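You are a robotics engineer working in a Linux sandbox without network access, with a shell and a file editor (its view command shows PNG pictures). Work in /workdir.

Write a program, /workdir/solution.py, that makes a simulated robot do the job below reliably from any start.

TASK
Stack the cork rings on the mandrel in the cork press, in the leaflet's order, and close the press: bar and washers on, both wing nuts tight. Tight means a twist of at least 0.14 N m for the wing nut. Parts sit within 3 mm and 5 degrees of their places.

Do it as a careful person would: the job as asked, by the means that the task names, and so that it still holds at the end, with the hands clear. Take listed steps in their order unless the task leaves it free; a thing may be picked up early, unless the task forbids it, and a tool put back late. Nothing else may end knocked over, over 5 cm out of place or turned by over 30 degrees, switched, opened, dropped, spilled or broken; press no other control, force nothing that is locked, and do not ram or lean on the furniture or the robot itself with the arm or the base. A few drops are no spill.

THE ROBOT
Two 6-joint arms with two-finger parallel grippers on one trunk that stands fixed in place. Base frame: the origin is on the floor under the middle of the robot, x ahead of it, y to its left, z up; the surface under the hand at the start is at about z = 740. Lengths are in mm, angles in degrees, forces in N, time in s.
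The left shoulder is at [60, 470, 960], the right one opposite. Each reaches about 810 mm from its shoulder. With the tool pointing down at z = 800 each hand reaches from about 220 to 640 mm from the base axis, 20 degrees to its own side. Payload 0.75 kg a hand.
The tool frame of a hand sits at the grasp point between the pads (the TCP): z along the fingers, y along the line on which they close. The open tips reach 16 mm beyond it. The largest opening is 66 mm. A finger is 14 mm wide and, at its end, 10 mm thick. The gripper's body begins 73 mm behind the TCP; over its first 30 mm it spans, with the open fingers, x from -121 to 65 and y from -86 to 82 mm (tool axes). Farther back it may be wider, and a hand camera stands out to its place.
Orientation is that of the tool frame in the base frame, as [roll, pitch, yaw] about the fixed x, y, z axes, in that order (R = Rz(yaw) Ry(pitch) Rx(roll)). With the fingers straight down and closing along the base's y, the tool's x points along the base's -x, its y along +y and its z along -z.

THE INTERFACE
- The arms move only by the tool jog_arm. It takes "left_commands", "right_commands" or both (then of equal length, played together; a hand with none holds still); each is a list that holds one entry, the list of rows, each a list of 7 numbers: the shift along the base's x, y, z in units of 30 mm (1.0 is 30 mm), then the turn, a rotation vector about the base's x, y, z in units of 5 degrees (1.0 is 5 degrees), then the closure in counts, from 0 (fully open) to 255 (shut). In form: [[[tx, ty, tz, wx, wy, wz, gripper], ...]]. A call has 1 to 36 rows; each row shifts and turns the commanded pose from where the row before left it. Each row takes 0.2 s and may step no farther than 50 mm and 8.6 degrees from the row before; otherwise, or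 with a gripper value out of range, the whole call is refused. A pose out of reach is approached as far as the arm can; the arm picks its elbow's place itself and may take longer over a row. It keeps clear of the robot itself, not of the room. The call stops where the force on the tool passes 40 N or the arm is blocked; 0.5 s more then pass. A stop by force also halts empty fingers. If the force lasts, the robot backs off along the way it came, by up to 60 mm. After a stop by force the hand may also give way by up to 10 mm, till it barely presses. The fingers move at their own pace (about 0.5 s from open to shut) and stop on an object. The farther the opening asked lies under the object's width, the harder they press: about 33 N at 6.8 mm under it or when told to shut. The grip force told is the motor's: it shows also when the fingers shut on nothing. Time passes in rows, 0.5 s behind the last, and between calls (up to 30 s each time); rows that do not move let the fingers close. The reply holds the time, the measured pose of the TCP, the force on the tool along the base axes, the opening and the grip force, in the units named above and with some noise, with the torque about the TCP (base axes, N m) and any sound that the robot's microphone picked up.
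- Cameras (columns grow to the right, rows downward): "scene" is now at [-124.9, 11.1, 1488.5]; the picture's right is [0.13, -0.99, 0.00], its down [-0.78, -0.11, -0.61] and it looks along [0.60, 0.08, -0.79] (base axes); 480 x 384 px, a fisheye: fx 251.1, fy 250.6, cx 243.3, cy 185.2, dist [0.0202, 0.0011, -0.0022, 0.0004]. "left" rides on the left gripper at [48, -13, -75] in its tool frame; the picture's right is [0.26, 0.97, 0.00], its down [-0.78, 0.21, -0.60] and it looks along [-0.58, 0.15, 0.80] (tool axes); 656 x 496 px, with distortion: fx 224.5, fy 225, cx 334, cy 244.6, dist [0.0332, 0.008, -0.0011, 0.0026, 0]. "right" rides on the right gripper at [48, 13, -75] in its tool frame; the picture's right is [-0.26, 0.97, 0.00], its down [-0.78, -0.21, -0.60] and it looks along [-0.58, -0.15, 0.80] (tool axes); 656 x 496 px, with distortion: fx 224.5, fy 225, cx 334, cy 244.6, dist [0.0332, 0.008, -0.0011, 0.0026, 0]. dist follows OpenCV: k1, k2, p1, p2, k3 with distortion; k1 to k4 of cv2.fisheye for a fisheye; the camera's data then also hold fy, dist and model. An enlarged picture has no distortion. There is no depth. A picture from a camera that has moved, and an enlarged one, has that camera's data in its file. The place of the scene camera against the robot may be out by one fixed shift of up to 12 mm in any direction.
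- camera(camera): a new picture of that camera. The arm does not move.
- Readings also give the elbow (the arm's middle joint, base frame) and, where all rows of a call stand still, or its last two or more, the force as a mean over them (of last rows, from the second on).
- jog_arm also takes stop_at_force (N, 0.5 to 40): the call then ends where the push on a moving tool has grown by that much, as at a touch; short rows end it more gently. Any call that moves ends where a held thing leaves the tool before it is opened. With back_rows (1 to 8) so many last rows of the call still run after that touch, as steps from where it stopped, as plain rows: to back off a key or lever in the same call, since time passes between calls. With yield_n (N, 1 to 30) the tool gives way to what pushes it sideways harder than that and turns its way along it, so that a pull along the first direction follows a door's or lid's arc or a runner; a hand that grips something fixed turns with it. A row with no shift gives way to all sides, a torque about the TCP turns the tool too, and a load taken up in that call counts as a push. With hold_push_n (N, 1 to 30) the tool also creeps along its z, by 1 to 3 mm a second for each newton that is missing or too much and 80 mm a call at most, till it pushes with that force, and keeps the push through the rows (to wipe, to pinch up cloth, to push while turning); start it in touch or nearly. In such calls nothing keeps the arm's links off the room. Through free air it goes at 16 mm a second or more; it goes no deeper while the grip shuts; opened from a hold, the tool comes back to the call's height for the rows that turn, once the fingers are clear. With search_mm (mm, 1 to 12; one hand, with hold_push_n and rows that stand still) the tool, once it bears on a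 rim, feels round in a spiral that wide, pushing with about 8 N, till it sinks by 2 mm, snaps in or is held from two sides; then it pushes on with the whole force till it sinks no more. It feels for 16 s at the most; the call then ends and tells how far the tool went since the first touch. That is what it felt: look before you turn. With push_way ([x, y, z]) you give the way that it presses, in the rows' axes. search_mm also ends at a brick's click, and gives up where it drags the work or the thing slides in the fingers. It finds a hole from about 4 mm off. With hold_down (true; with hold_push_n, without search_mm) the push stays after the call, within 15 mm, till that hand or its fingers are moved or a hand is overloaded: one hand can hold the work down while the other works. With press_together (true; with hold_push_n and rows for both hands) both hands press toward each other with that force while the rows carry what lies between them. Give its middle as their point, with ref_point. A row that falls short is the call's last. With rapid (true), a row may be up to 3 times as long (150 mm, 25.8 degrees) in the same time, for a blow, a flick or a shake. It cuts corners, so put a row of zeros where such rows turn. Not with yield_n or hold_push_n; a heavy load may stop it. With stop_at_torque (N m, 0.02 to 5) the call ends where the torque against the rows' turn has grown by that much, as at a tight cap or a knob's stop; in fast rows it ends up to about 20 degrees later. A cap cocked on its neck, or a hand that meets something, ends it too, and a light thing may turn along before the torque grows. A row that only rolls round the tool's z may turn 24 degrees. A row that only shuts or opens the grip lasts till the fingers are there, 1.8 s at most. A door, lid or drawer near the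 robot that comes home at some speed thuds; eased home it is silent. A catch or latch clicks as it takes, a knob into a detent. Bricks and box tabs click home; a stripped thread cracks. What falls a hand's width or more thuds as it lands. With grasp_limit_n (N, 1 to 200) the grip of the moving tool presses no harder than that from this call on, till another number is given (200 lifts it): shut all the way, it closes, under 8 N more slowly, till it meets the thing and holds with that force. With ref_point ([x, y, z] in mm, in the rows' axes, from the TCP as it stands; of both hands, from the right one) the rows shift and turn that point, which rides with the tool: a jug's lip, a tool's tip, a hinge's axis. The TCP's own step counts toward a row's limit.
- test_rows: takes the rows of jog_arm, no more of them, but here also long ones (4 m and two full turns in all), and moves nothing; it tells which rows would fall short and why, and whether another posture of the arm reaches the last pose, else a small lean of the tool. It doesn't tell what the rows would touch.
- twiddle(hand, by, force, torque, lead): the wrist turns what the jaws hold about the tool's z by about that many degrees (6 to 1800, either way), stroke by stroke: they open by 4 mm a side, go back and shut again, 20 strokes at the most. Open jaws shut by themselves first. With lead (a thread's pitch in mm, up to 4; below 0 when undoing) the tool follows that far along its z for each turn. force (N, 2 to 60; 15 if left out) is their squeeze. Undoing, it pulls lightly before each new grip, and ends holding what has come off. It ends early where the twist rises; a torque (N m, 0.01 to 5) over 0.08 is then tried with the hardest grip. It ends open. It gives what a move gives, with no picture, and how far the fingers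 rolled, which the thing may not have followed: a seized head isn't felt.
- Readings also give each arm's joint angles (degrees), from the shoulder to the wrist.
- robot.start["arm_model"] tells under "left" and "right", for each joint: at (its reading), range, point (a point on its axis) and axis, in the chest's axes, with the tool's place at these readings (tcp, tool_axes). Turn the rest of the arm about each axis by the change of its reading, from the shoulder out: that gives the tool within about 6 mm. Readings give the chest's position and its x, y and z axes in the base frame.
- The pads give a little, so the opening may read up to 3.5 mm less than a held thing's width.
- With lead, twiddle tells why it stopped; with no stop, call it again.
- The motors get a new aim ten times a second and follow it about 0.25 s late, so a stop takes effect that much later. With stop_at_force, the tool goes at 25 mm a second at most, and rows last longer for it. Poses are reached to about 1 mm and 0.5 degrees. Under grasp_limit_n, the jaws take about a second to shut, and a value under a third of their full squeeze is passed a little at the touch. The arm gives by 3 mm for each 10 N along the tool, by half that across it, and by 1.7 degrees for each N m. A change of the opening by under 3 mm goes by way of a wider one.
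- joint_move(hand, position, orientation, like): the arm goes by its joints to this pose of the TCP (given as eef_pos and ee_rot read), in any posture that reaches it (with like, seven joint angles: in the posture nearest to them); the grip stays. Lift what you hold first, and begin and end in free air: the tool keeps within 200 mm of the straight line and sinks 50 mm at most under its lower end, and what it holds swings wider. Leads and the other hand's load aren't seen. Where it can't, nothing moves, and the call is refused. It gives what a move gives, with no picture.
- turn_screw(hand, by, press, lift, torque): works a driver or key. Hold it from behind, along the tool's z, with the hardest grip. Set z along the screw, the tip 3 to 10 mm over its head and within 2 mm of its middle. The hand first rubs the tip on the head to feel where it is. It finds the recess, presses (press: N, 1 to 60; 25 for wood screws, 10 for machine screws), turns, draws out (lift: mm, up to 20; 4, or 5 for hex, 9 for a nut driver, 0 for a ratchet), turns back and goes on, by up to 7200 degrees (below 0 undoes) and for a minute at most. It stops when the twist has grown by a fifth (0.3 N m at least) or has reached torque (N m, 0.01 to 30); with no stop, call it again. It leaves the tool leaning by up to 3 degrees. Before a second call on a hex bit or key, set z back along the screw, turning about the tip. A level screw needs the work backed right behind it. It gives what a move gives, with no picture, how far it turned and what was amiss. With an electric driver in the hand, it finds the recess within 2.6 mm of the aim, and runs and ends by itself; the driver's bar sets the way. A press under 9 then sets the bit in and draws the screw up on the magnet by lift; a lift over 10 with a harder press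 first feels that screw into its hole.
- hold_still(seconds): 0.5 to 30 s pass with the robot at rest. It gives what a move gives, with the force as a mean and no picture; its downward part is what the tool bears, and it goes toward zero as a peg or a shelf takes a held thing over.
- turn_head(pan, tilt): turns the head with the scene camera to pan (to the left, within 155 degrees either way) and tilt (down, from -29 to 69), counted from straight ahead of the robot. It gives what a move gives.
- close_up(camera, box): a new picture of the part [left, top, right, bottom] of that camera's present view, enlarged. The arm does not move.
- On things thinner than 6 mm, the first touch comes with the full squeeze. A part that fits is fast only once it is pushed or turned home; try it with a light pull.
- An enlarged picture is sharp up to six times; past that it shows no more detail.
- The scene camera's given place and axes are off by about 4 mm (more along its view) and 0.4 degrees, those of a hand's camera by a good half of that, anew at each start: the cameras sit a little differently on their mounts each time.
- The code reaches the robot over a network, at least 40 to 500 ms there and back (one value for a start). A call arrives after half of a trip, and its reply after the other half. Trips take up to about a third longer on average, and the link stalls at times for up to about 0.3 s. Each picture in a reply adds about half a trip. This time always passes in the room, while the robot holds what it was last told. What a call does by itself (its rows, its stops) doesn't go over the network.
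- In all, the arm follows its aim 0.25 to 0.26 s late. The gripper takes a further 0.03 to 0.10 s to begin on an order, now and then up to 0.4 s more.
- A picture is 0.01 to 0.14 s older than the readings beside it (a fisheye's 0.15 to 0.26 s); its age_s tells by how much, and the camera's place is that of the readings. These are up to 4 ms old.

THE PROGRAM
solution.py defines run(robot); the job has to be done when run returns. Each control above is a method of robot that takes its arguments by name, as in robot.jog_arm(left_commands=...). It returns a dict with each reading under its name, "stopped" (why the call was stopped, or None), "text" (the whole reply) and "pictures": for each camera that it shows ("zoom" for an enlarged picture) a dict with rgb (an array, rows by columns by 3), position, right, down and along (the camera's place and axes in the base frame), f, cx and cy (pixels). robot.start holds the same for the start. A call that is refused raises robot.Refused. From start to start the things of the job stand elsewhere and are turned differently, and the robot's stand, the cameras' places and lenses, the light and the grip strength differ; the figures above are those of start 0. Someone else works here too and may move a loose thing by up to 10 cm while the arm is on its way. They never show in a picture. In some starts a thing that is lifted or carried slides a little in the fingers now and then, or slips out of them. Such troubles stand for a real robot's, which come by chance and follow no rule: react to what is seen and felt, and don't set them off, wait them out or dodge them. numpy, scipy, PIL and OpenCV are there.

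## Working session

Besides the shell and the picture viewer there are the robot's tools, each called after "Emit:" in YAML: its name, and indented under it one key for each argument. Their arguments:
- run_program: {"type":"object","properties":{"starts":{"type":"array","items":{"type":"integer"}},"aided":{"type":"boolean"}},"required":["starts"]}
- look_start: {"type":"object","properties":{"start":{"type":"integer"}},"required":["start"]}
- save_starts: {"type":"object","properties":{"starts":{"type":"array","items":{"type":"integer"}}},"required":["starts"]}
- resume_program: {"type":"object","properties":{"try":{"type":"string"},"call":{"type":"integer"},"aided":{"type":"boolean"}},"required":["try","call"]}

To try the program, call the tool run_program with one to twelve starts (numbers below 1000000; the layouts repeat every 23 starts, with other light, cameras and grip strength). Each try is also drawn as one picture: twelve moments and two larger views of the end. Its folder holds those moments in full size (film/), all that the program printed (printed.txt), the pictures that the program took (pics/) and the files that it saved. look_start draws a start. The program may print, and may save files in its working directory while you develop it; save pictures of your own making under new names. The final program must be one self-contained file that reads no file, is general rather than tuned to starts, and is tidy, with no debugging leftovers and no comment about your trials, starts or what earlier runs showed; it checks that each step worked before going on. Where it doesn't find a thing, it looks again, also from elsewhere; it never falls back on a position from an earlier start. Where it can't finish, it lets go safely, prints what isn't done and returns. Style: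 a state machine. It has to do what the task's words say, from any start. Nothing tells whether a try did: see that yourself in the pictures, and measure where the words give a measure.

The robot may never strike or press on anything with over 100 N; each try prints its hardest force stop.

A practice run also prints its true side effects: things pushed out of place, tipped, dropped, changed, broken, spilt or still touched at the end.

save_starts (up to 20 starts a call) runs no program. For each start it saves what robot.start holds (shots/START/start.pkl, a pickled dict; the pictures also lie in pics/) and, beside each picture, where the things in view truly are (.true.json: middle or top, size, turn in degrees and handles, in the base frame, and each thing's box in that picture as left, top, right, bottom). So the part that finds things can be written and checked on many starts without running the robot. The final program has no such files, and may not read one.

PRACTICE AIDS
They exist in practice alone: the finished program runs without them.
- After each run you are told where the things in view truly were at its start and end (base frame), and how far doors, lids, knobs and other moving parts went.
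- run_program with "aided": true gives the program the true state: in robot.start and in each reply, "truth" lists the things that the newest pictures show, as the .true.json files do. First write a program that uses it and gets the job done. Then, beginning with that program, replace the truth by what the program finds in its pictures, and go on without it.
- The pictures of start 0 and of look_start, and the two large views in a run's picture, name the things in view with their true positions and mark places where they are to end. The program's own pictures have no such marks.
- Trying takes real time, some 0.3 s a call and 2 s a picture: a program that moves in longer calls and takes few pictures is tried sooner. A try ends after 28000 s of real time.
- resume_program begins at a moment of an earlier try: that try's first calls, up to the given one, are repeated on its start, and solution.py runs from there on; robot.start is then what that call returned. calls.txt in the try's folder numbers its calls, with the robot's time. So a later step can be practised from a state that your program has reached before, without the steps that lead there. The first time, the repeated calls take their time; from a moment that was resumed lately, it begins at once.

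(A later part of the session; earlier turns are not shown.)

```bash
cd /workdir; cat src/d_*.py src/e_*.py
```

```text
# ---------------------------------------------------------------------------------------------
# Finding the things in a plan of the table, pieced together from the scene camera's close-ups.
# ---------------------------------------------------------------------------------------------

PLAN_X, PLAN_Y, PLAN_PIXEL = (215, 890), (-735, 825), 0.625
COARSE = 3   # plan pixels to a pixel of the colour maps

# The logarithms of red, green and blue over those of the bare table.
TINT = {"burl": (-0.54, -0.89, -1.12), "red": (0.16, -0.86, -0.94), "plain": (0.28, 0.09, -0.27),
        "green": (-0.92, -0.24, -0.74), "board": (0.09, -0.29, -0.77)}


def make_plan(tiles):
    """One view straight down from the tiles' common eye."""
    eye = tiles[0].eye
    size = [round((high - low) / PLAN_PIXEL) for low, high in (PLAN_X, PLAN_Y)]
    plan = View(None, frame(eye, [[0, -1, 0], [-1, 0, 0], [0, 0, -1]]), [(eye[2] - TABLE) / PLAN_PIXEL] * 2,
                [(PLAN_Y[1] - eye[1]) / PLAN_PIXEL, (PLAN_X[1] - eye[0]) / PLAN_PIXEL])
    plan.rgb = np.zeros((*size, 3), np.uint8)

    def lens(view):
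        return np.array([[view.focal[0], 0, view.centre[0]], [0, view.focal[1], view.centre[1]], [0, 0, 1]])

    for top in range(0, size[0], 200):
        strip = plan.rgb[top:top + 200]
        total = np.zeros((*strip.shape[:2], 4), np.float32)
        for tile in tiles:
            inside = np.pad(np.ones(np.subtract(tile.rgb.shape[:2], 4), np.uint8), 2)
            for solid in tile.blinds:
                cv2.fillConvexPoly(inside, cv2.convexHull(np.int32(tile.project(solid.corners))), 0)
            weight = cv2.distanceTransform(inside, cv2.DIST_L1, 3)[..., None] ** 3
            mapping = lens(plan) @ plan.pose[:3, :3].T @ tile.pose[:3, :3] @ np.linalg.inv(lens(tile))
            mapping[1] -= top * mapping[2]
            total += cv2.warpPerspective(np.dstack([tile.rgb * weight, weight]), mapping, strip.shape[1::-1])
        strip[:] = total[..., :3] / (total[..., 3:] + 1e-6) + 0.5
    return plan


def blur(image, sigma):
    return cv2.GaussianBlur(image.astype(np.float32), (0, 0), sigma)


def peaks(response, count, radius, least):
    """The highest separate peaks of a map, as (column, row)."""
    response, found = response.copy(), []
    while len(found) < count and response.max() > least:
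        found.append(cv2.minMaxLoc(response)[3])
        cv2.circle(response, found[-1], int(radius), -9, -1)
    return found


def attitudes(kind):
    """The ways in which a loose part may lie, in lots from the likeliest to the rarest."""
    def leaning(tilts, ways):
        return [rot(tilt * rot_z(way)[:, 0]) for tilt in tilts for way in ways]

    if kind == "nut":
        upright = [rot_z(yaw) for yaw in range(0, 180, 15)]
        return (upright, [rot_z(yaw) @ rot([112, 0, 0]) for yaw in range(0, 360, 15)],
                [lean @ turn for lean in leaning([24], range(0, 360, 60)) for turn in upright[::2]])
    if kind == "washer":
        return [np.eye(3)], leaning([15, 28, 40], range(0, 360, 40))
    return [np.eye(3)], leaning([14, 28], range(0, 360, 45)), leaning([45], range(0, 360, 40)) + leaning([90], range(0, 180, 20))


def best_match(view, kind, guesses, reach, sigma, solids, keep=3):
    """The thing that fits the view best, from the most promising of the guessed poses: (evidence, thing)."""
    shape, found = SHAPES[kind], []
    widths = (8, 5, 3, 2, 1.5) if view.scale(guesses[0][:3, 3]) * shape.step > 4 else (4, 3, 2, 1.5)
    slid = sorted((slide(view, shape, pose, reach, solids) for pose in guesses), key=lambda s: -s[0])
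    for _, pose in slid[:keep]:
        fit, pose = fit_pose([view], shape, pose, sigma, widths, solids)
        trust = 0.4 + 1.2 * fit.count / max(len(view.outline(shape, pose, border=-1e4)[0]), 1)
        if kind == "washer":
            trust = min(trust, 0.3 + 2 * abs(unit(pose[:3, 3] - view.eye) @ pose[:3, 2]))
        found.append((fit.evidence, Thing(kind, pose, fit.score * min(1, trust))))
    return max(found, key=lambda f: f[0])


def recognise(view, kind, centre, reach, solids, depth=3):
    """Fit a small part near that centre, trying the rarer attitudes only if it fits badly."""
    evidence, best = -np.inf, None
    for rank, lot in enumerate(attitudes(kind)):
        lean = 8 if rank else 2
        match = best_match(view, kind, [frame(centre + 3 * bool(rank) * UP, axes) for axes in lot], reach,
                           [depth + 1, depth + 1, depth, lean, lean, 8], solids)
        if match[0] > evidence + 0.05 * abs(match[0]):
            evidence, best = match
        if best.score > (0.55 if kind == "nut" else 0.7):
            break
    return upright(best)


def upright(thing):
    """The same thing with its axis pointing up, if it is alike from both ends."""
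    if thing.kind == "nut" or thing.pose[2, 2] >= 0:
        return thing
    return Thing(thing.kind, thing.pose @ frame(axes=rot_y(180)), thing.score)


def rested(thing, eye, solids):
    """The thing moved along the line of sight till it just lies on what is under it."""
    ray = unit(thing.place - eye)
    under = [s for s in solids if s.high[2] < TABLE + 25 and span(s.middle, thing.place) < s.radius + 90]
    for along in np.arange(12, -30, -0.5):
        moved = Thing(thing.kind, shifted(thing.pose, along * ray), thing.score)
        if all(own.low[2] > TABLE and all(own.gap(s) > -0.8 for s in under) for own in moved.solids):
            return moved
    return thing


class Survey:
    """What a plan of the table shows."""

    def __init__(self, plan, outline=None, known=()):
        """With the table's outline and some known things, a plan of a small part of it will do."""
        self.plan, self.doubts = plan, []
        self.colour = np.log(self.shrunk(plan.rgb) + np.float32(4))
        self.busy = self.shrunk(np.einsum("ijk,ijk->ij", plan.grain, plan.grain))
        if outline is None:
            self.ground, corners = self.bare_table()
            outline = self.point(corners, TABLE)
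        self.outline = outline
        self.table = cv2.fillConvexPoly(np.zeros(self.busy.shape, np.uint8), np.int32(self.cells(outline).round()), 1)
        if known:
            self.table &= cv2.erode(np.uint8(self.shrunk(plan.rgb).any(2)), np.ones((5, 5)))
            bare = self.colour[self.table & ~self.covered(solids_of(known), 3) > 0]
            self.ground = np.median(bare, 0) if len(bare) else np.zeros(3)
        self.bright = (self.colour - self.ground)[..., 1] > 0.13

    @staticmethod
    def shrunk(image):
        return cv2.resize(image, None, fx=1 / COARSE, fy=1 / COARSE, interpolation=cv2.INTER_AREA)

    def point(self, cell, z):
        return self.plan.hit((np.asarray(cell) + 0.5) * COARSE - 0.5, z)

    def cells(self, points):
        return (self.plan.project(points) + 0.5) / COARSE - 0.5

    def bare_table(self):
        """The colour that the bare table would have at each cell, and the cells at its corners."""
        rows, columns = self.colour.shape[:2]
        v, u = np.float32(np.mgrid[-1:1:rows * 1j, -1:1:columns * 1j])
        terms = np.stack([u ** i * v ** j for i in range(5) for j in range(3) if i + j < 5], -1)
        middle = self.colour[rows // 2:3 * rows // 4, columns // 5:4 * columns // 5].reshape(-1, 3)
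        warmth = middle[:, 0] - middle[:, 2]
        self.ground = mean = np.median(middle[warmth < np.quantile(warmth, 0.4)], 0)
        plain = blur(self.busy, 6) < np.quantile(blur(self.busy, 6)[self.colour[..., 1] > mean[1] - 1], 0.6)
        for hue, brightness in ((0.06, 0.15), (0.05, 0.12), (0.05, 0.1), (0.04, 0.1), (0.04, 0.1)):
            bare = plain & (self.likeness((0, 0, 0), hue, brightness) > 0.3)
            known = terms[bare][::5]
            self.ground = mean + terms @ np.linalg.solve(known.T @ known + 5 * np.eye(terms.shape[-1], dtype="f"),
                                                         known.T @ (self.colour[bare][::5] - mean))
        bare = cv2.morphologyEx(np.uint8(self.likeness((0, 0, 0), 0.07, 0.25) > 0.3), cv2.MORPH_OPEN, np.ones((7, 7)))
        return self.ground, self.largest_hull(bare)

    @staticmethod
    def largest_hull(mask):
        contours = cv2.findContours(mask, cv2.RETR_EXTERNAL, cv2.CHAIN_APPROX_SIMPLE)[0]
        return cv2.convexHull(max(contours, key=cv2.contourArea))[:, 0] if contours else np.zeros((1, 2), np.int32)

    def likeness(self, tint, hue=0.1, brightness=0.25):
        miss = self.colour - np.minimum(self.ground + np.float32(tint), np.log(np.float32(255)))
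        level = miss.mean(2)
        return np.exp(-0.5 * (((miss - level[..., None]) ** 2).sum(2) / hue ** 2 + (level / brightness) ** 2))

    def covered(self, solids, grow=1):
        mask = np.zeros(self.table.shape, np.uint8)
        for solid in solids:
            cv2.fillConvexPoly(mask, cv2.convexHull(np.int32(np.round(self.cells(solid.corners)))), 1)
        return cv2.dilate(mask, np.ones((2 * grow + 1,) * 2)) > 0

    def patches(self, mask, size, z, count):
        """The poses of the rectangles of that size which the mask fills best."""
        mask = cv2.resize(mask.astype(np.float32), None, fx=0.5, fy=0.5, interpolation=cv2.INTER_AREA)
        cell = 2 * COARSE * PLAN_PIXEL
        half = int(np.hypot(*size) / 2 / cell) + 6
        grid = -cell * np.moveaxis(np.mgrid[-half:half + 1, -half:half + 1], 0, -1)
        best, turn = np.zeros_like(mask), np.zeros_like(mask)
        for yaw in range(-90, 90, 3):
            outside = (np.abs(grid @ rot_z(yaw)[:2, :2]) - np.divide(size, 2)).max(-1)
            core, rim = outside < 0, (outside > 3) & (outside < 15)
            kernel = np.float32(core / core.sum() - 0.7 * rim / rim.sum())
            response = cv2.filter2D(mask, -1, kernel, borderType=cv2.BORDER_CONSTANT)
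            turn[response > best], best = yaw, np.maximum(best, response)
        return [frame(self.point((2 * u + 0.5, 2 * v + 0.5), z), rot_z(turn[v, u]))
                for u, v in peaks(best, count, 12, 0.1)]

    def farther(self, pose, distance):
        return shifted(pose, distance * unit(pose[:3, 3] - self.plan.eye))

    def fixture(self, kind, mask, size, top, turns):
        guesses = [patch @ frame(-top * UP, rot_z(turn))
                   for patch in self.patches(mask, size, TABLE + top, 2) for turn in turns]
        thing = Thing(kind, np.eye(4), 0.0)
        for keep in (4, 3)[:len(guesses)]:
            thing = best_match(self.plan, kind, guesses, 15, [8, 8, 6, 0.5, 0.5, 3], (), keep)[1]
            guesses = [self.farther(thing.pose, distance) for distance in (-14, -7, 0, 7, 14)]
        return thing

    def leaflet(self):
        """The leaflet, from the foot of the one large bright sheet."""
        sheet = cv2.morphologyEx(self.bright & self.table, cv2.MORPH_CLOSE, np.ones((3, 3)))
        for contour in cv2.findContours(sheet, cv2.RETR_EXTERNAL, cv2.CHAIN_APPROX_SIMPLE)[0]:
            cv2.drawContours(sheet, [contour], 0, 1, -1)
        sheet = cv2.morphologyEx(sheet, cv2.MORPH_OPEN, np.ones((25, 25)))
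        corners = self.point(cv2.approxPolyDP(self.largest_hull(sheet), 4, True)[:, 0], TABLE)
        sides = [(a, b) for a, b in zip(corners, np.roll(corners, 1, 0)) if abs(a[1] - b[1]) > 200]
        if not sides:
            return []
        a, b = min(sides, key=lambda side: side[0][0] + side[1][0])
        return [Thing("leaflet", frame((a + b) / 2, rot_z(wrap(heading(b - a) - 90, 180))))]

    def fixtures(self):
        """The press, the boards and the leaflet. Their known sizes also set the camera's height and tilt."""
        leaflet = self.leaflet()
        free = self.table & ~self.covered(solids_of(leaflet), 3)
        board = (self.likeness(TINT["board"], 0.13, 0.25) > 0.25) & free
        things = [self.fixture("press", self.bright & free, (64, 160), BLOCK_TOP - 2, (0,)),
                  self.fixture("ring board", board, (198, 240), 8, (0, 90)),
                  self.fixture("parts board", board, (198, 210), 8, (0, 90, 180, 270))]
        things = [thing for thing in things if thing.score > 0.3]
        eye = self.plan.eye.copy()

        def camera(x):
            return nudged(self.plan.pose, np.r_[0, 0, x[:3], 0])

        def level(thing, x):
            foot = eye + (thing.place - eye) * (TABLE - eye[2]) / (thing.place[2] - eye[2])
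            return frame(foot + [*x[:2], 0], rot_z(heading(thing.pose[:3, 0]) + x[2]))

        def place(x):
            back = self.plan.pose @ inverse(camera(x))
            return [back @ level(thing, x[3 * k + 3:]) for k, thing in enumerate(things)]

        if things:
            x = snap([(self.plan, thing.shape) for thing in things], place,
                     [10, 0.5, 0.5] + [15, 15, 1] * len(things), (4, 3, 2, 1.5, 1.5)).x
            things = [Thing(thing.kind, level(thing, x[3 * k + 3:]), thing.score) for k, thing in enumerate(things)]
            self.plan.pose = camera(x)
        return things + self.leaflet()

    def floor(self, cell, known):
        """The height of the table, or of a board, at that cell."""
        point = self.point(cell, TABLE + 6)
        return TABLE + 8 * any(thing.kind.endswith("board") and thing.solids[0].holds(point) for thing in known)

    def in_front(self, known):
        """The solids that may hide a part or pass for one: all but the boards and their low pegs."""
        return [s for thing in known for s in thing.solids if not thing.kind.endswith("board") or s.high[2] > TABLE + 25]

    def bar(self, known):
        tall = self.in_front(known)
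        wood = self.bright & self.table & ~self.covered(tall, 2)
        finds = []
        for patch in self.patches(wood, (32, 156), TABLE + 16, 2):
            for lean, tilts in ((1, [(0, 0)]), (6, [(p, r) for p in (-7, 0, 7) for r in (-20, 0, 20, 90)])):
                guesses = [self.farther(patch @ frame([0, 0, -5], rot([*tilt, yaw])), distance)
                           for tilt in tilts for yaw in (-2, 0, 2) for distance in (-5, 5)]
                evidence, bar = best_match(self.plan, "bar", guesses, 12, [5, 5, 4, lean, lean, 4], tall, 2 + lean)
                finds.append((evidence * (1.05 if lean == 1 else 1), bar))
        if not finds:
            return []
        bar = max(finds, key=lambda f: f[0])[1]
        return [rested(upright(bar), self.plan.eye, solids_of(known))] if bar.score > 0.35 else []

    def rings(self, known, wanted):
        tall = self.in_front(known)
        free = self.table & ~self.covered(tall)
        likeness = {kind: self.likeness(TINT[kind], 0.13 if kind in ("red", "green") else 0.09, 0.3) for kind in RINGS}
        likeness["plain"] *= likeness["plain"] > self.likeness(TINT["board"], 0.09, 0.3)
        found = []
        for kind in (kind for kind in RINGS if wanted.count(kind)):
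            blob = blur(likeness[kind] * free, 4) - blur(likeness[kind] * free, 12)
            for cell in peaks(blob, wanted.count(kind) + 4, 9, max(0.03, 0.2 * blob.max())):
                centre = self.point(cell, self.floor(cell, known) + HEIGHT[kind] * 0.8) - 0.3 * HEIGHT[kind] * UP
                if len(self.choose(found, (), [kind] * wanted.count(kind), 0.6)) == wanted.count(kind):
                    break
                ring = recognise(self.plan, kind, centre, 10, tall)
                face = self.cells(apply(ring.pose, circle(10, HEIGHT[kind] / 2 * UP, 24)[:, 0]))
                share = np.quantile(View.sample(likeness[kind], face), 0.75)
                found.append(Thing(kind, ring.pose, ring.score * min(1, 0.4 + 2 * share)))
        return self.choose(found, known, wanted, 0.38)

    def unexplained(self, known):
        """The strength of the edges on the table that the known things don't account for."""
        explained = np.uint8(self.covered(self.in_front(known), 2) | (cv2.erode(self.table, np.ones((7, 7))) == 0))
        for board in (thing for thing in known if thing.kind.endswith("board")):
            for cell in self.cells(apply(board.pose, self.plan.outline(board.shape, board.pose)[0])):
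                cv2.circle(explained, tuple(map(int, np.round(cell))), 2, 1, -1)
        return self.busy * (explained == 0)

    def fittings(self, known, wanted):
        """Washers and nuts: sought wherever there are round edges, or any that aren't explained."""
        x, y = np.meshgrid(*[np.arange(-23, 24) * PLAN_PIXEL] * 2)
        rims = sum(np.exp(-((np.hypot(x, y) - radius) / 0.7) ** 2) for radius in (4.5, 11.6))
        kernels = [np.float32(wave(2 * np.arctan2(y, x)) * rims / rims.sum()) for wave in (np.cos, np.sin)]
        rounds = sum(cv2.filter2D(self.plan.grain[..., k], -1, kernel) for k, kernel in enumerate(kernels))
        rounds = self.shrunk(cv2.dilate(rounds, np.ones((3, 3)))) * self.table
        rounds[self.covered(solids_of(t for t in known if t.kind not in FIXTURES[:3]))] = 0
        found = []
        for cell in peaks(rounds, 6, 9, 0.08) + peaks(blur(self.unexplained(known), 4), 12, 9, 0.012):
            if any(thing.score > 0.6 and span(self.point(cell, thing.place[2]), thing.place) < 18 for thing in found):
                continue
            sure = [thing.kind for thing in self.choose(found, (), wanted, 0.7)]
            for kind in (kind for kind in ("washer", "nut") if sure.count(kind) < wanted.count(kind)):
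                centre = self.point(cell, self.floor(cell, known) + HEIGHT[kind] * 0.8) - 0.3 * HEIGHT[kind] * UP
                thing = recognise(self.plan, kind, centre, 12, self.in_front(known))
                found.append(Thing(kind, thing.pose, thing.score * (1.25 if kind == "nut" else 1)))
                if found[-1].score > 0.7:
                    break
        self.doubts += [thing.place for thing in sorted(found, key=lambda t: -t.score) if 0.3 < thing.score <= 0.5]
        return self.choose(found, known, wanted, 0.5)

    def choose(self, found, known, wanted, least):
        """The best of the finds that don't overlap, and of each kind no more than are wanted."""
        chosen = []
        for thing in sorted(found, key=lambda t: -t.score):
            room = sum(t.kind == thing.kind for t in chosen) < wanted.count(thing.kind)
            free = all(own.gap(s) > -3 for s in solids_of(t for t in known if t.kind in HEIGHT) for own in thing.solids)
            if room and free and thing.score > least and all(span(thing.place, t.place) > 18 for t in chosen):
                chosen.append(thing)
        return [rested(thing, self.plan.eye, solids_of(known)) for thing in chosen]

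    def mandrel(self, known):
        for board in (thing for thing in known if thing.kind == "parts board"):
            pose = frame(apply(board.pose, STAND + HEIGHT["mandrel"] / 2 * UP))
            fit, pose = fit_pose([self.plan], SHAPES["mandrel"], pose, [0.7, 0.7, 0.3, 0.7, 0.7, 0], solids=board.solids)
            if fit.score > 0.25:
                return [Thing("mandrel", pose, fit.score)]
        return []

    def fallen_mandrel(self, known):
        guesses = [patch @ frame(axes=rot([90, 0, 0])) @ frame(axes=rot_y(yaw))
                   for patch in self.patches(self.unexplained(known) > 0.05, (9, 176), TABLE + ROD, 4) for yaw in (-1.5, 1.5)]
        if not guesses:
            return []
        rod = best_match(self.plan, "mandrel", guesses, 12, [5, 5, 3, 3, 3, 3], self.in_front(known))[1]
        return [rested(rod, self.plan.eye, solids_of(known))] if rod.score > 0.45 else []

    def parts(self, known, wanted):
        """The loose parts of the wanted kinds, one entry of wanted for each."""
        found = self.mandrel(known) if "mandrel" in wanted else []
        found += self.bar(known + found) if "bar" in wanted else []
        found += self.rings(known + found, wanted)
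        if "mandrel" in wanted and all(thing.kind != "mandrel" for thing in found):
            found += self.fallen_mandrel(known + found)
        return found + self.fittings(known + found, wanted)


# ---------------------------------------------------------------------------------------------
# The arm's kinematics, and how its true pose differs from its readings.
# ---------------------------------------------------------------------------------------------

SIDES = {"left": 1, "right": -1}
UPPER_ARM, FOREARM, HAND = np.array([59.55, 0, 300]), 300.0, 199.7
JOINT_LOW, JOINT_HIGH = np.array([-100, -95, 26, -160, 15, -165]), np.array([100, 68, 170, 160, 118, 165])


def shoulder(side):
    return np.array([60.0, 470.0 * SIDES[side], 960.0])


def links(side, q):
    """The frames of the upper arm, the forearm and the tool at the joint angles q."""
    upper = frame(shoulder(side), rot_z(q[0]) @ rot_y(q[1]))
    fore = upper @ frame(UPPER_ARM, rot_y(q[2]) @ rot_z(q[3]))
    return upper, fore, fore @ frame(FOREARM * UP, rot_y(q[4]) @ rot_z(q[5])) @ frame(HAND * UP)


def forward(side, q):
    return links(side, q)[2]


def solve(side, pose):
    """The joint angles for a tool pose; the arm stretched toward it if it is out of reach."""
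    wrist = pose[:3, 3] - HAND * pose[:3, 2] - shoulder(side)
    a, d = np.linalg.norm(UPPER_ARM), np.linalg.norm(wrist)
    lean = angle_between(wrist, UP)
    inner, outer = (math.degrees(math.acos(max(-1, min(1, (u * u + d * d - v * v) / (2 * u * d)))))
                    for u, v in ((a, FOREARM), (FOREARM, a)))
    pitch = lean - inner - angle_between(UPPER_ARM, UP)
    hand = (rot_z(heading(wrist)) @ rot_y(lean + outer)).T @ pose[:3, :3]
    return np.array([heading(wrist), pitch, lean + outer - pitch, heading(hand[:, 2]),
                     angle_between(hand[:, 2], UP), heading([-hand[2, 0], hand[2, 1]])])


def strain(q, leeway=0):
    """What a posture costs: near zero when it is easy, infinite beyond the joints' ranges."""
    slack = np.minimum(q - JOINT_LOW, JOINT_HIGH - q) + leeway
    if slack.min() < 0:
        return np.inf
    return np.exp(-slack / 8).sum() + 2 * np.exp(-slack[2] / 12) + (q[3] / 150) ** 2 + (q[5] / 220) ** 2


def pointing(azimuth, tilt):
    """Tool axes that point down and, by tilt, toward the azimuth, with the hand's camera trailing."""
    return rot_z(azimuth) @ rot_y(180 - tilt)


class Calibration:
    """A Kalman filter for where one hand and its camera truly are, given the arm's readings."""

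    OFFSET, SAG, BASE, MOUNT, LOCAL = (slice(6 * k, 6 * k + 6) for k in range(5))
    SPREAD = np.array([3, 3, 3, 3, 3, 3, 0.01, 0.6, 0.8, 2, 2, 2, 12, 12, 8, 0.2, 0.2, 0.01,
                       2.5, 2.5, 2.5, 0.22, 0.22, 0.22, 0.6, 0.6, 0.6, 0.15, 0.15, 0.15])
    PICTURE_NOISE = np.diag([0.4, 0.4, 0.4, 0.1, 0.1, 0.1]) ** 2

    def __init__(self, side, mount):
        self.side, self.mount = side, mount
        self.x, self.covariance = np.zeros(30), np.diag(self.SPREAD ** 2)
        self.posture = np.zeros(6)

    def weight_torques(self, q):
        upper, fore, tool = links(self.side, q)
        wrist = apply(fore, FOREARM * UP)
        pitch_axis = (tool[:3, :3] @ rot_z(-q[5]))[:, 1]
        joints = [(upper[:3, 3], upper[:3, 1]), (fore[:3, 3], upper[:3, 1]),
                  (wrist, fore[:3, 2]), (wrist, pitch_axis), (wrist, tool[:3, 2])]
        masses = [(apply(tool, [-20, 0, -110]), 0.7), ((fore[:3, 3] + wrist) / 2, 0.6),
                  (apply(upper, UPPER_ARM / 2), 0.8)]
        return np.array([0] + [sum(0.0098 * mass * (axis[1] * (place - point)[0] - axis[0] * (place - point)[1])
                                   for place, mass in masses[:count])
                               for (point, axis), count in zip(joints, (3, 2, 1, 1, 1))])

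    def tool(self, q, x=None):
        """The true tool pose at the joint readings q."""
        x = self.x if x is None else x
        pose = forward(self.side, q + x[self.OFFSET] + x[self.SAG] * self.weight_torques(q))
        base = frame(shoulder(self.side))
        return nudged(nudged(base, x[self.BASE]) @ inverse(base) @ pose, x[self.LOCAL] * self.kinship(q))

    def camera(self, q, x=None):
        x = self.x if x is None else x
        return self.tool(q, x) @ nudged(self.mount, x[self.MOUNT])

    def joints(self, pose, rounds=4):
        """The joint readings at which the tool truly has that pose."""
        q = solve(self.side, pose)
        for _ in range(rounds):
            q = solve(self.side, nudged(forward(self.side, q), difference(pose, self.tool(q))))
        return q

    def kinship(self, q):
        """How much of the small error that was last seen still holds at the posture q."""
        return np.exp(-np.sum(((q - self.posture) / 45) ** 2))

    def expect(self, q):
        """Move on to the posture q: the camera's slope by the parameters and its pose's covariance."""
        kept = np.ones(30)
        kept[self.LOCAL], self.posture = min(self.kinship(q), 0.97), q
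        self.x = self.x * kept
        self.covariance = self.covariance * np.outer(kept, kept) + np.diag((1 - kept ** 2) * self.SPREAD ** 2)
        camera = self.camera(q)
        slope = jacobian(lambda x: difference(self.camera(q, x), camera), self.x, np.full(30, 0.01))[1]
        return slope, slope @ self.covariance @ slope.T + self.PICTURE_NOISE

    def learn(self, slope, miss, noise):
        gain = self.covariance @ slope.T @ np.linalg.inv(slope @ self.covariance @ slope.T + noise)
        self.x = self.x + gain @ miss
        self.covariance = self.covariance - gain @ slope @ self.covariance

    def register_mount(self, items, offsets):
        """Learn from (view, finger) pairs, each finger at its offset from the tool; tells whether they fit."""
        view, fits = items[0][0], []
        _, pixels, normals = map(np.concatenate, zip(*(view.outline(shape, offset)
                                                       for (_, shape), offset in zip(items[:2], offsets))))
        peak = np.subtract(cv2.minMaxLoc(blur(view.votes(pixels, normals, 90), 3))[3], 90)
        across = -self.mount[:3, :2] @ peak / view.scale(np.zeros(3))
        for depth in (-4, 0, 4):
            guess = np.r_[across + depth * self.mount[:3, 2], 0, 0, 0]
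            fit = snap(items, lambda x: [self.mount @ inverse(nudged(self.mount, guess + x)) @ offset
                                         for offset in offsets], [3, 3, 3, 0.2, 0.2, 0.2], (14, 9, 6, 4, 3, 2))
            fits.append((fit, guess + fit.x))
        fit, mount = max(fits, key=lambda f: f[0].score)
        if fit.score > 0.4:
            self.learn(np.eye(30)[self.MOUNT], mount - self.x[self.MOUNT],
                       np.linalg.inv(fit.information / 20 + 1e-3 * np.eye(6)))
        return fit.score > 0.4

    def register(self, view, q, landmarks, solids):
        """Learn from a wide picture of known things, if they are recognised.

        Gives the small motion that still takes them to where this picture shows them, or None.
        """
        slope, covariance = self.expect(q)
        view.pose = self.camera(q)
        fit, pose = find_camera(view, covariance, landmarks, solids)
        if fit is None:
            return None
        noise = np.linalg.inv(fit.information / 12 + 1e-4 * np.eye(6)) + self.PICTURE_NOISE
        miss = difference(pose, view.pose)
        if miss @ np.linalg.solve(covariance + noise, miss) > 60:
            return None
        self.learn(slope, miss, noise)
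        view.pose = self.camera(q)
        return view.pose @ inverse(pose)


def find_camera(view, covariance, landmarks, solids):
    """The camera pose, within that covariance, from which the landmarks meet the picture's edges."""
    seen = [(thing, view.outline(thing.shape, thing.pose, solids, border=25)) for thing in landmarks]
    seen = [(thing, outline) for thing, outline in seen if len(outline[0]) > 10]
    if not seen:
        return None, None
    points = np.concatenate([apply(thing.pose, outline[0]) for thing, outline in seen]) - view.eye
    a, b = np.concatenate([outline[2] for _, outline in seen]).T
    chance = np.random.default_rng(0)
    some = chance.permutation(len(points))[:300]
    points, twice = points[some], np.c_[a * a - b * b, 2 * a * b][some]
    root = np.linalg.cholesky(covariance).T
    doubt = np.radians(np.sqrt(np.trace(covariance[3:, 3:]))) * view.focal[0]
    trials, start = np.zeros((1, 6)), view.pose
    for blurring, spread, count in ((3, 1.2, 8000), (2, 3 / doubt, 3000), (1, 1.5 / doubt, 1500))[int(doubt < 4):]:
        if doubt > 1.5:
            spread = 1.2 if len(trials) == 1 else min(spread, 0.5)
            trials = trials[chance.integers(len(trials), size=count)] + spread * chance.normal(size=(count, 6)) @ root
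            grain, scores = blur(view.grain, blurring), []
            for lot in np.split(trials, count // 250):
                axes = Rotation.from_rotvec(lot[:, 3:], degrees=True).as_matrix() @ start[:3, :3]
                met = view.sample(grain, view.pixel((points - lot[:, None, :3]) @ axes))
                scores.extend(np.maximum((met * twice).sum(2), 0).sum(1))
            trials = trials[np.argsort(scores)[:-41:-1]]
    sigma, fits = 2 * np.sqrt(np.diag(covariance)), []
    for trial in trials[:30:10]:
        view.pose = nudged(start, trial)
        fit = snap([(view, thing.shape) for thing, _ in seen],
                   lambda x: [view.pose @ inverse(nudged(view.pose, x)) @ thing.pose for thing, _ in seen],
                   sigma, (4, 2.5, 1.5) if doubt > 4 else (2, 1.5), solids)
        fits.append((fit, nudged(view.pose, fit.x)))
    view.pose = start
    fit, pose = max(fits, key=lambda f: f[0].evidence)
    return (fit, pose) if fit.score > 0.33 and fit.count > 80 else (None, None)
```

```bash
cd /workdir; cat src/f_*.py
```

```text
# ---------------------------------------------------------------------------------------------
# One arm: its body, its motions and its camera.
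# ---------------------------------------------------------------------------------------------

WIDEST, TIP = 66.0, 16.0


def block(xs, ys, zs):
    return Shape(1).box(xs, ys, zs, drawn=False).solids[0]


def finger_shape(side):
    """A finger in the tool's axes, with the inner edge of its tip at y = 0."""
    def section(back):
        xs, ys = (-1.5 - 0.357 * back, 8.5 + 0.193 * back), (0.101 * back - 0.1, min(1.6 + 0.451 * back, 26))
        return np.array([(xs[i], side * ys[k], TIP - back) for i, k in ((0, 0), (1, 0), (1, 1), (0, 1))])

    tip, near, pocket = section(0), section(22), np.array([2.25, side * 1.7, -1.74])
    shape = Shape(1.0).draw(segment(tip[0], tip[1], 0.8), *(segment(tip[k], near[k], 1) for k in range(3)),
                            *(segment(pocket, pocket + 0.6 * (near[k] - tip[k]), 1.3) for k in range(2)))
    shape.solids.append(Solid(np.concatenate([tip, section(54), section(72), section(72) - 17 * UP])))
    return shape


FINGERS = {side: finger_shape(side) for side in (-1, 1)}
HAND_BODY = [block((-35, 30), (-84, 84), (-105, -73)), block((28, 65), (-30, 30), (-100, -73)),
             block((-121, -35), (-32, 32), (-160, -97)), block((-40, 35), (-45, 45), (-225, -105))]
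FOREARM_BODY = block((-30, 30), (-35, 35), (0, FOREARM))


def fingers(tool, opening):
    return [shape.solids[0].at(tool @ frame([0, side * opening / 2, 0])) for side, shape in FINGERS.items()]


class Obstacles:
    """Solids standing on the table, to be kept clear of."""

    def __init__(self, solids):
        self.solids = solids
        self.low, self.high = (np.array([getattr(s, end) for s in self.solids]).reshape(-1, 3)
                               for end in ("low", "high"))

    def gap(self, solid, enough, floor=True):
        """The solid's distance from the nearest of them, up to enough; without floor, all under it is ignored."""
        near = (np.maximum(self.low - solid.high, solid.low - self.high) < enough).all(1)
        near &= floor | (self.high[:, 2] > solid.low[2] + 1)
        above = solid.low[2] - TABLE
        return min(enough, above if floor or above < -1 else enough,
                   *(solid.gap(self.solids[k]) for k in np.flatnonzero(near)))

    def finger_room(self, tool, opening, enough=20, floor=True):
        return min(self.gap(solid, enough, floor) for solid in fingers(tool, opening))

    def body_room(self, side, tool, enough=25):
        forearm = FOREARM_BODY.at(links(side, solve(side, tool))[1])
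        return min(self.gap(solid, enough) for solid in (forearm, *(solid.at(tool) for solid in HAND_BODY)))

    def room(self, side, tool, opening, enough):
        return self.finger_room(tool, opening, enough), self.body_room(side, tool, enough)


class Arm:
    """Moves one hand to true poses. The joints stick, so their slack is tracked and taken up."""

    SLACK = np.array([0.12, 0.95, 0.4, 0.1, 0.13, 0.13])

    def __init__(self, robot, side):
        self.robot, self.side = robot, side
        self.read(robot.start)
        self.lens = View.of(robot.start["pictures"][side])
        self.calibration = Calibration(side, inverse(forward(side, self.q)) @ self.lens.pose)
        self.aim = forward(side, self.q)   # the commanded pose
        self.slack, self.closure = np.zeros(6), 0
        self.mounted = False               # whether the camera's place on the hand is known
        self.load, self.width = None, 0    # the thing in the fingers, in the tool's frame, and its width there

    def read(self, reply):
        self.angles = reply[f"{self.side}_joint angles"]
        self.q = np.array(self.angles, float)[[0, 1, 3, 4, 5, 6]]
        self.q[[0, 3, 5]] *= -SIDES[self.side]
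        self.opening, self.squeeze = reply[f"{self.side}_opening"], reply[f"{self.side}_finger_force"]
        self.force = np.array(reply.get(f"{self.side}_mean force", reply[f"{self.side}_wrist_force"]))
        self.torque = np.array(reply[f"{self.side}_ft_torque"])
        self.stopped = reply.get("stopped")

    @property
    def pose(self):
        return self.calibration.tool(self.q)

    @property
    def held(self):
        """The thing in the fingers, in the base frame."""
        return Thing(self.load.kind, self.pose @ self.load.pose)

    @property
    def holding(self):
        return self.load is not None and max(self.width - 4, 0.8) < self.opening < self.width + 1.5

    @property
    def bearing(self):
        """The downward push that the shoulder's motor gives, its friction included, in N."""
        upper, _, tool = links(self.side, self.q)
        arm = (tool[:3, 3] - upper[:3, 3]) / 1000
        return -(np.cross(arm, self.force) + self.torque) @ upper[:3, 1] / np.hypot(*arm[:2])

    def jog(self, steps, **options):
        """Play steps (shift in mm, turn in degrees) of the commanded pose; tells whether all were played."""
        rows = [[*map(float, np.divide(step, [30, 30, 30, 5, 5, 5])), self.closure] for step in steps]
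        for lot in np.array_split(np.arange(len(rows)), -(-len(rows) // 36)):
            self.read(self.robot.jog_arm(**{f"{self.side}_commands": [[rows[k] for k in lot]]}, **options))
            if self.stopped:
                self.aim, self.slack = forward(self.side, self.q), np.zeros(6)
                return False
            for k in lot:
                self.aim = nudged(self.aim, steps[k])
        return True

    def anchor(self):
        """In free air, command the aim outright: from then on it is known exactly, until a stop."""
        angles = Rotation.from_matrix(self.aim[:3, :3]).as_euler("xyz", degrees=True)
        self.read(self.robot.joint_move(hand=self.side, position=self.aim[:3, 3].tolist(),
                                        orientation=angles.tolist(), like=list(self.angles)))

    def relax(self):
        """Bring the commands to the middle of the joints' slack, where the arm doesn't creep."""
        middle = forward(self.side, solve(self.side, self.aim) - self.slack)
        self.jog([difference(middle, self.aim)])
        self.slack = np.zeros(6)

    def roll(self, angle, pace=23, **options):
        """Turn the last joint alone, by about pace degrees a row."""
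        count = int(abs(angle) / pace) + 1
        return self.jog([np.r_[0, 0, 0, self.aim[:3, 2] * angle / count]] * count, **options)

    def follow(self, postures, rest=2, touch=False, **options):
        """Go through these postures, one to a row, each joint's command leading it by its slack.

        With touch the shoulder keeps what it has fallen behind, and so presses a little harder each time.
        """
        start, lead, aim, steps = self.q, self.slack, self.aim, []
        sag = wrap(solve(self.side, aim) - start - lead)
        low, high = -self.SLACK, self.SLACK.copy()
        if touch:
            high[1] = max(high[1], lead[1])
        for before, posture in zip([start, *postures], postures):
            lead = np.clip(lead + 25 * (posture - before), low, high)
            last, aim = aim, forward(self.side, posture + sag + lead)
            step = difference(aim, last)
            parts = int(max(np.linalg.norm(step[:3]) / 48, np.linalg.norm(step[3:]) / 8.4)) + 1
            steps += [step / parts] * parts
        done = self.jog(steps + [np.zeros(6)] * rest, **options)
        if done:
            behind = lead + postures[-1] - self.q
            moved = np.abs(self.q - start) > 0.25
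            self.slack = behind if touch else np.where(moved, lead, np.clip(behind, -self.SLACK, self.SLACK))
            record(self, start, postures, lead, touch)
        return done

    @staticmethod
    def eased(count):
        share = np.arange(1, count + 1) / count
        return 0.3 * share + 0.7 * share * share * (3 - 2 * share)

    def swing_to(self, q, pace=30):
        """Go straight in joint space, by about pace mm a row."""
        way = difference(forward(self.side, q), forward(self.side, self.q))
        length = max(np.linalg.norm(way[:3]), 5 * np.linalg.norm(way[3:]), 3 * np.abs(q - self.q).max())
        return self.follow([self.q + share * (q - self.q) for share in self.eased(int(length / pace) + 2)])

    def glide(self, pose, pace=8, **options):
        """Go straight to a true tool pose, by about pace mm a row."""
        start, goal = forward(self.side, self.q), forward(self.side, self.calibration.joints(pose))
        way = difference(goal, start)
        count = int(max(np.linalg.norm(way[:3]), 3 * np.linalg.norm(way[3:])) / pace) + 1
        shares = np.arange(1, count + 1) / count if options else self.eased(count)
        return self.follow([solve(self.side, nudged(start, share * way)) for share in shares], **options)

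    def levers(self, point, rise):
        """The joint changes for a unit nudge of a point of the hand, sparing the sticky joints."""
        def travel(q):
            return difference(forward(self.side, q) @ frame(point), forward(self.side, self.q) @ frame(point))

        yaw = 8 if self.load and self.load.kind == "bar" else 1
        weights = np.array([10, 10, 10 * rise, 1, 1, yaw])[:, None]
        free = [0, 1, 3, 4, 5] if rise else [0, 3, 4, 5]
        slope = jacobian(travel, self.q, np.full(6, 0.01))[1][:, free] * weights
        change = np.zeros((6, 6))
        change[free] = np.linalg.solve(slope.T @ slope + 0.3 * np.eye(len(free)), (slope * weights).T)
        return change

    def arc(self, point):
        """How a point of the hand moves for each millimetre that the shoulder alone lowers it."""
        way = apply(self.calibration.tool(self.q + np.eye(6)[1]), point) - apply(self.pose, point)
        return way / -way[2]

    def sink(self, nudge, point):
        """Nudge a point of the hand softly downward: with the wrist first, and then the shoulder."""
        change = self.levers(point, True) @ nudge
        down = np.eye(6)[1] * max(change[1], 0)
        change[1] = 0
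        return self.follow([self.q + change + share * down for share in np.linspace(0, 1, int(down[1] / 0.25) + 2)],
                           touch=True)

    def rub(self, pose):
        """Go straight to a true tool pose, pressing down lightly all the way."""
        start, goal = self.q, self.calibration.joints(pose)
        count = int(span(pose[:3, 3], self.pose[:3, 3]) / 4) + 2
        return self.follow([start + share * (goal - start) + np.eye(6)[1] for share in np.linspace(0, 1, count)])

    def settle(self, pose, point=(0, 0, 0), level=0.5, height=1.0, tries=8):
        """Bring the hand to a true pose, with that point of it to within level and height mm."""
        for _ in range(tries):
            miss = difference(pose @ frame(point), self.pose @ frame(point))
            if np.linalg.norm(miss[:3]) > 4 or np.linalg.norm(miss[3:]) > 1.6:
                done = self.glide(pose, 5)
            elif np.hypot(*miss[:2]) > level or abs(miss[2]) > height:
                done = self.follow([self.q + self.levers(point, abs(miss[2]) > 0.6 * height) @ miss])
            else:
                return True
            if not done:
                return False
        return np.linalg.norm(miss[:3]) < 2 * (level + height)

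    def grip(self, opening, **options):
        """Set the fingers' opening; 0 shuts them on whatever is between them."""
        self.closure = int(round(255 * np.clip(1 - opening / WIDEST, 0, 1)))
        return self.jog([np.zeros(6)] * 4, **options)

    def clear_way(self, a, b, ends, obstacles, margin):
        """Whether the hand and its load keep clear from posture a to b; near the ends, less room will do."""
        length = 8 * np.abs(b - a)[:3].max() + 3 * np.abs(b - a)[3:].max()
        for share in np.linspace(0, 1, int(length / min(15, 2 * margin)) + 2):
            tool = self.calibration.tool(a + share * (b - a))
            need = min(margin, 0.25 * min(np.linalg.norm(tool[:3, 3] - end) for end in ends) - 2)
            load = Thing(self.load.kind, tool @ self.load.pose).solids if self.load else []
            if min(*obstacles.room(self.side, tool, self.opening, margin),
                   *(obstacles.gap(solid, margin) for solid in load)) < need:
                return False
        return True

    def raised(self, q, z, drawn_in=0):
        """A posture like q with the tool at least at the height z, drawn in as far as that takes."""
        tool = forward(self.side, q)
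        inward = unit((shoulder(self.side) - tool[:3, 3]) * [1, 1, 0])
        for back in range(drawn_in, 300, 20):
            above = solve(self.side, shifted(tool, max(z - tool[2, 3], 0) * UP + back * inward))
            if above[2] > JOINT_LOW[2] + 5:
                break
        if np.abs(above - q)[[3, 5]].max() > 60:
            above[[3, 5]] = q[[3, 5]]
        return np.clip(above, JOINT_LOW, JOINT_HIGH)

    def lifts(self, q):
        """Ways from a posture up into free air: none, straight up, or first to one side."""
        ways = [[self.raised(q, z, back)] for z in (830, 900, 990, 1060, 1130) for back in (0, 100)]
        for way in range(0, 360, 30):
            aside = solve(self.side, shifted(forward(self.side, q), rot_z(way) @ [90, 0, 40]))
            if strain(aside, 2) < np.inf and np.abs(aside - q).max() < 45:
                ways.append([aside, self.raised(aside, 1020)])
        return [[]] + ways

    def route(self, goal, obstacles):
        """The shortest of a few ways up, over and down to the goal posture that keeps clear."""
        ends = [self.calibration.tool(q)[:3, 3] for q in (self.q, goal)]

        @cache
        def clear(a, b, margin):
            return self.clear_way(np.array(a), np.array(b), ends, obstacles, margin)

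        def length(way):
            return np.linalg.norm(np.diff(way, axis=0) * [1, 1, 1, 0.4, 0.4, 0.3], axis=1).sum() + 5 * len(way)

        ways = sorted(([self.q, *up, *down[::-1], goal] for up, down in product(self.lifts(self.q), self.lifts(goal))),
                      key=length)
        for margin in (25, 12, 5):
            for way in ways:
                legs = [(tuple(a), tuple(b)) for a, b in zip(way, way[1:])]
                if all(clear(*leg, margin) for leg in (legs[-1], *legs)):
                    return way[1:]
        return None

    def travel(self, pose, obstacles):
        """Go to a true tool pose through free air; tells whether the hand got there."""
        way = self.route(self.calibration.joints(pose), obstacles)
        if way is None or not all(self.swing_to(q, 22 if self.load else 30) for q in way):
            return False
        return np.linalg.norm(difference(pose, self.pose)[:3]) < 4 or self.glide(pose)

    def look(self, points=None, border=0):
        """A picture from the hand: wide, or enlarged to hold these points and border mm round them."""
        self.lens.pose = self.calibration.camera(self.q)
        if points is None:
            view = View.of(self.robot.camera(camera=self.side)["pictures"][self.side])
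        else:
            pixels, size = self.lens.project(points), np.array(self.lens.rgb.shape[1::-1])
            extent = np.ptp(pixels, axis=0) + 2 * border * self.lens.scale(np.mean(points, 0))
            half = size / 2 * np.clip((extent / size).max(), 1 / 5, 0.8)
            middle = np.clip((pixels.min(0) + pixels.max(0)) / 2, half, size - half)
            box = [int(round(value)) for value in (*(middle - half), *(middle + half))]
            view = View.of(self.robot.close_up(camera=self.side, box=box)["pictures"]["zoom"])
        view.pose = self.lens.pose
        view.blinds = fingers(self.pose, self.opening) + (self.held.solids if self.load and points is None else [])
        return view

    def find_fingers(self):
        """Learn how the camera sits on the hand from how it sees the fingertips."""
        items, offsets = [], []
        for opening in (26, WIDEST):
            self.grip(opening)
            view = self.look(apply(self.pose, [[0, -opening / 2, 0], [0, opening / 2, 0]]), 22)
            view.pose, view.blinds = self.calibration.mount, []
            items += [(view, shape) for shape in FINGERS.values()]
            offsets += [frame([0, side * self.opening / 2, 0]) for side in FINGERS]
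        return self.calibration.register_mount(items, offsets)
```

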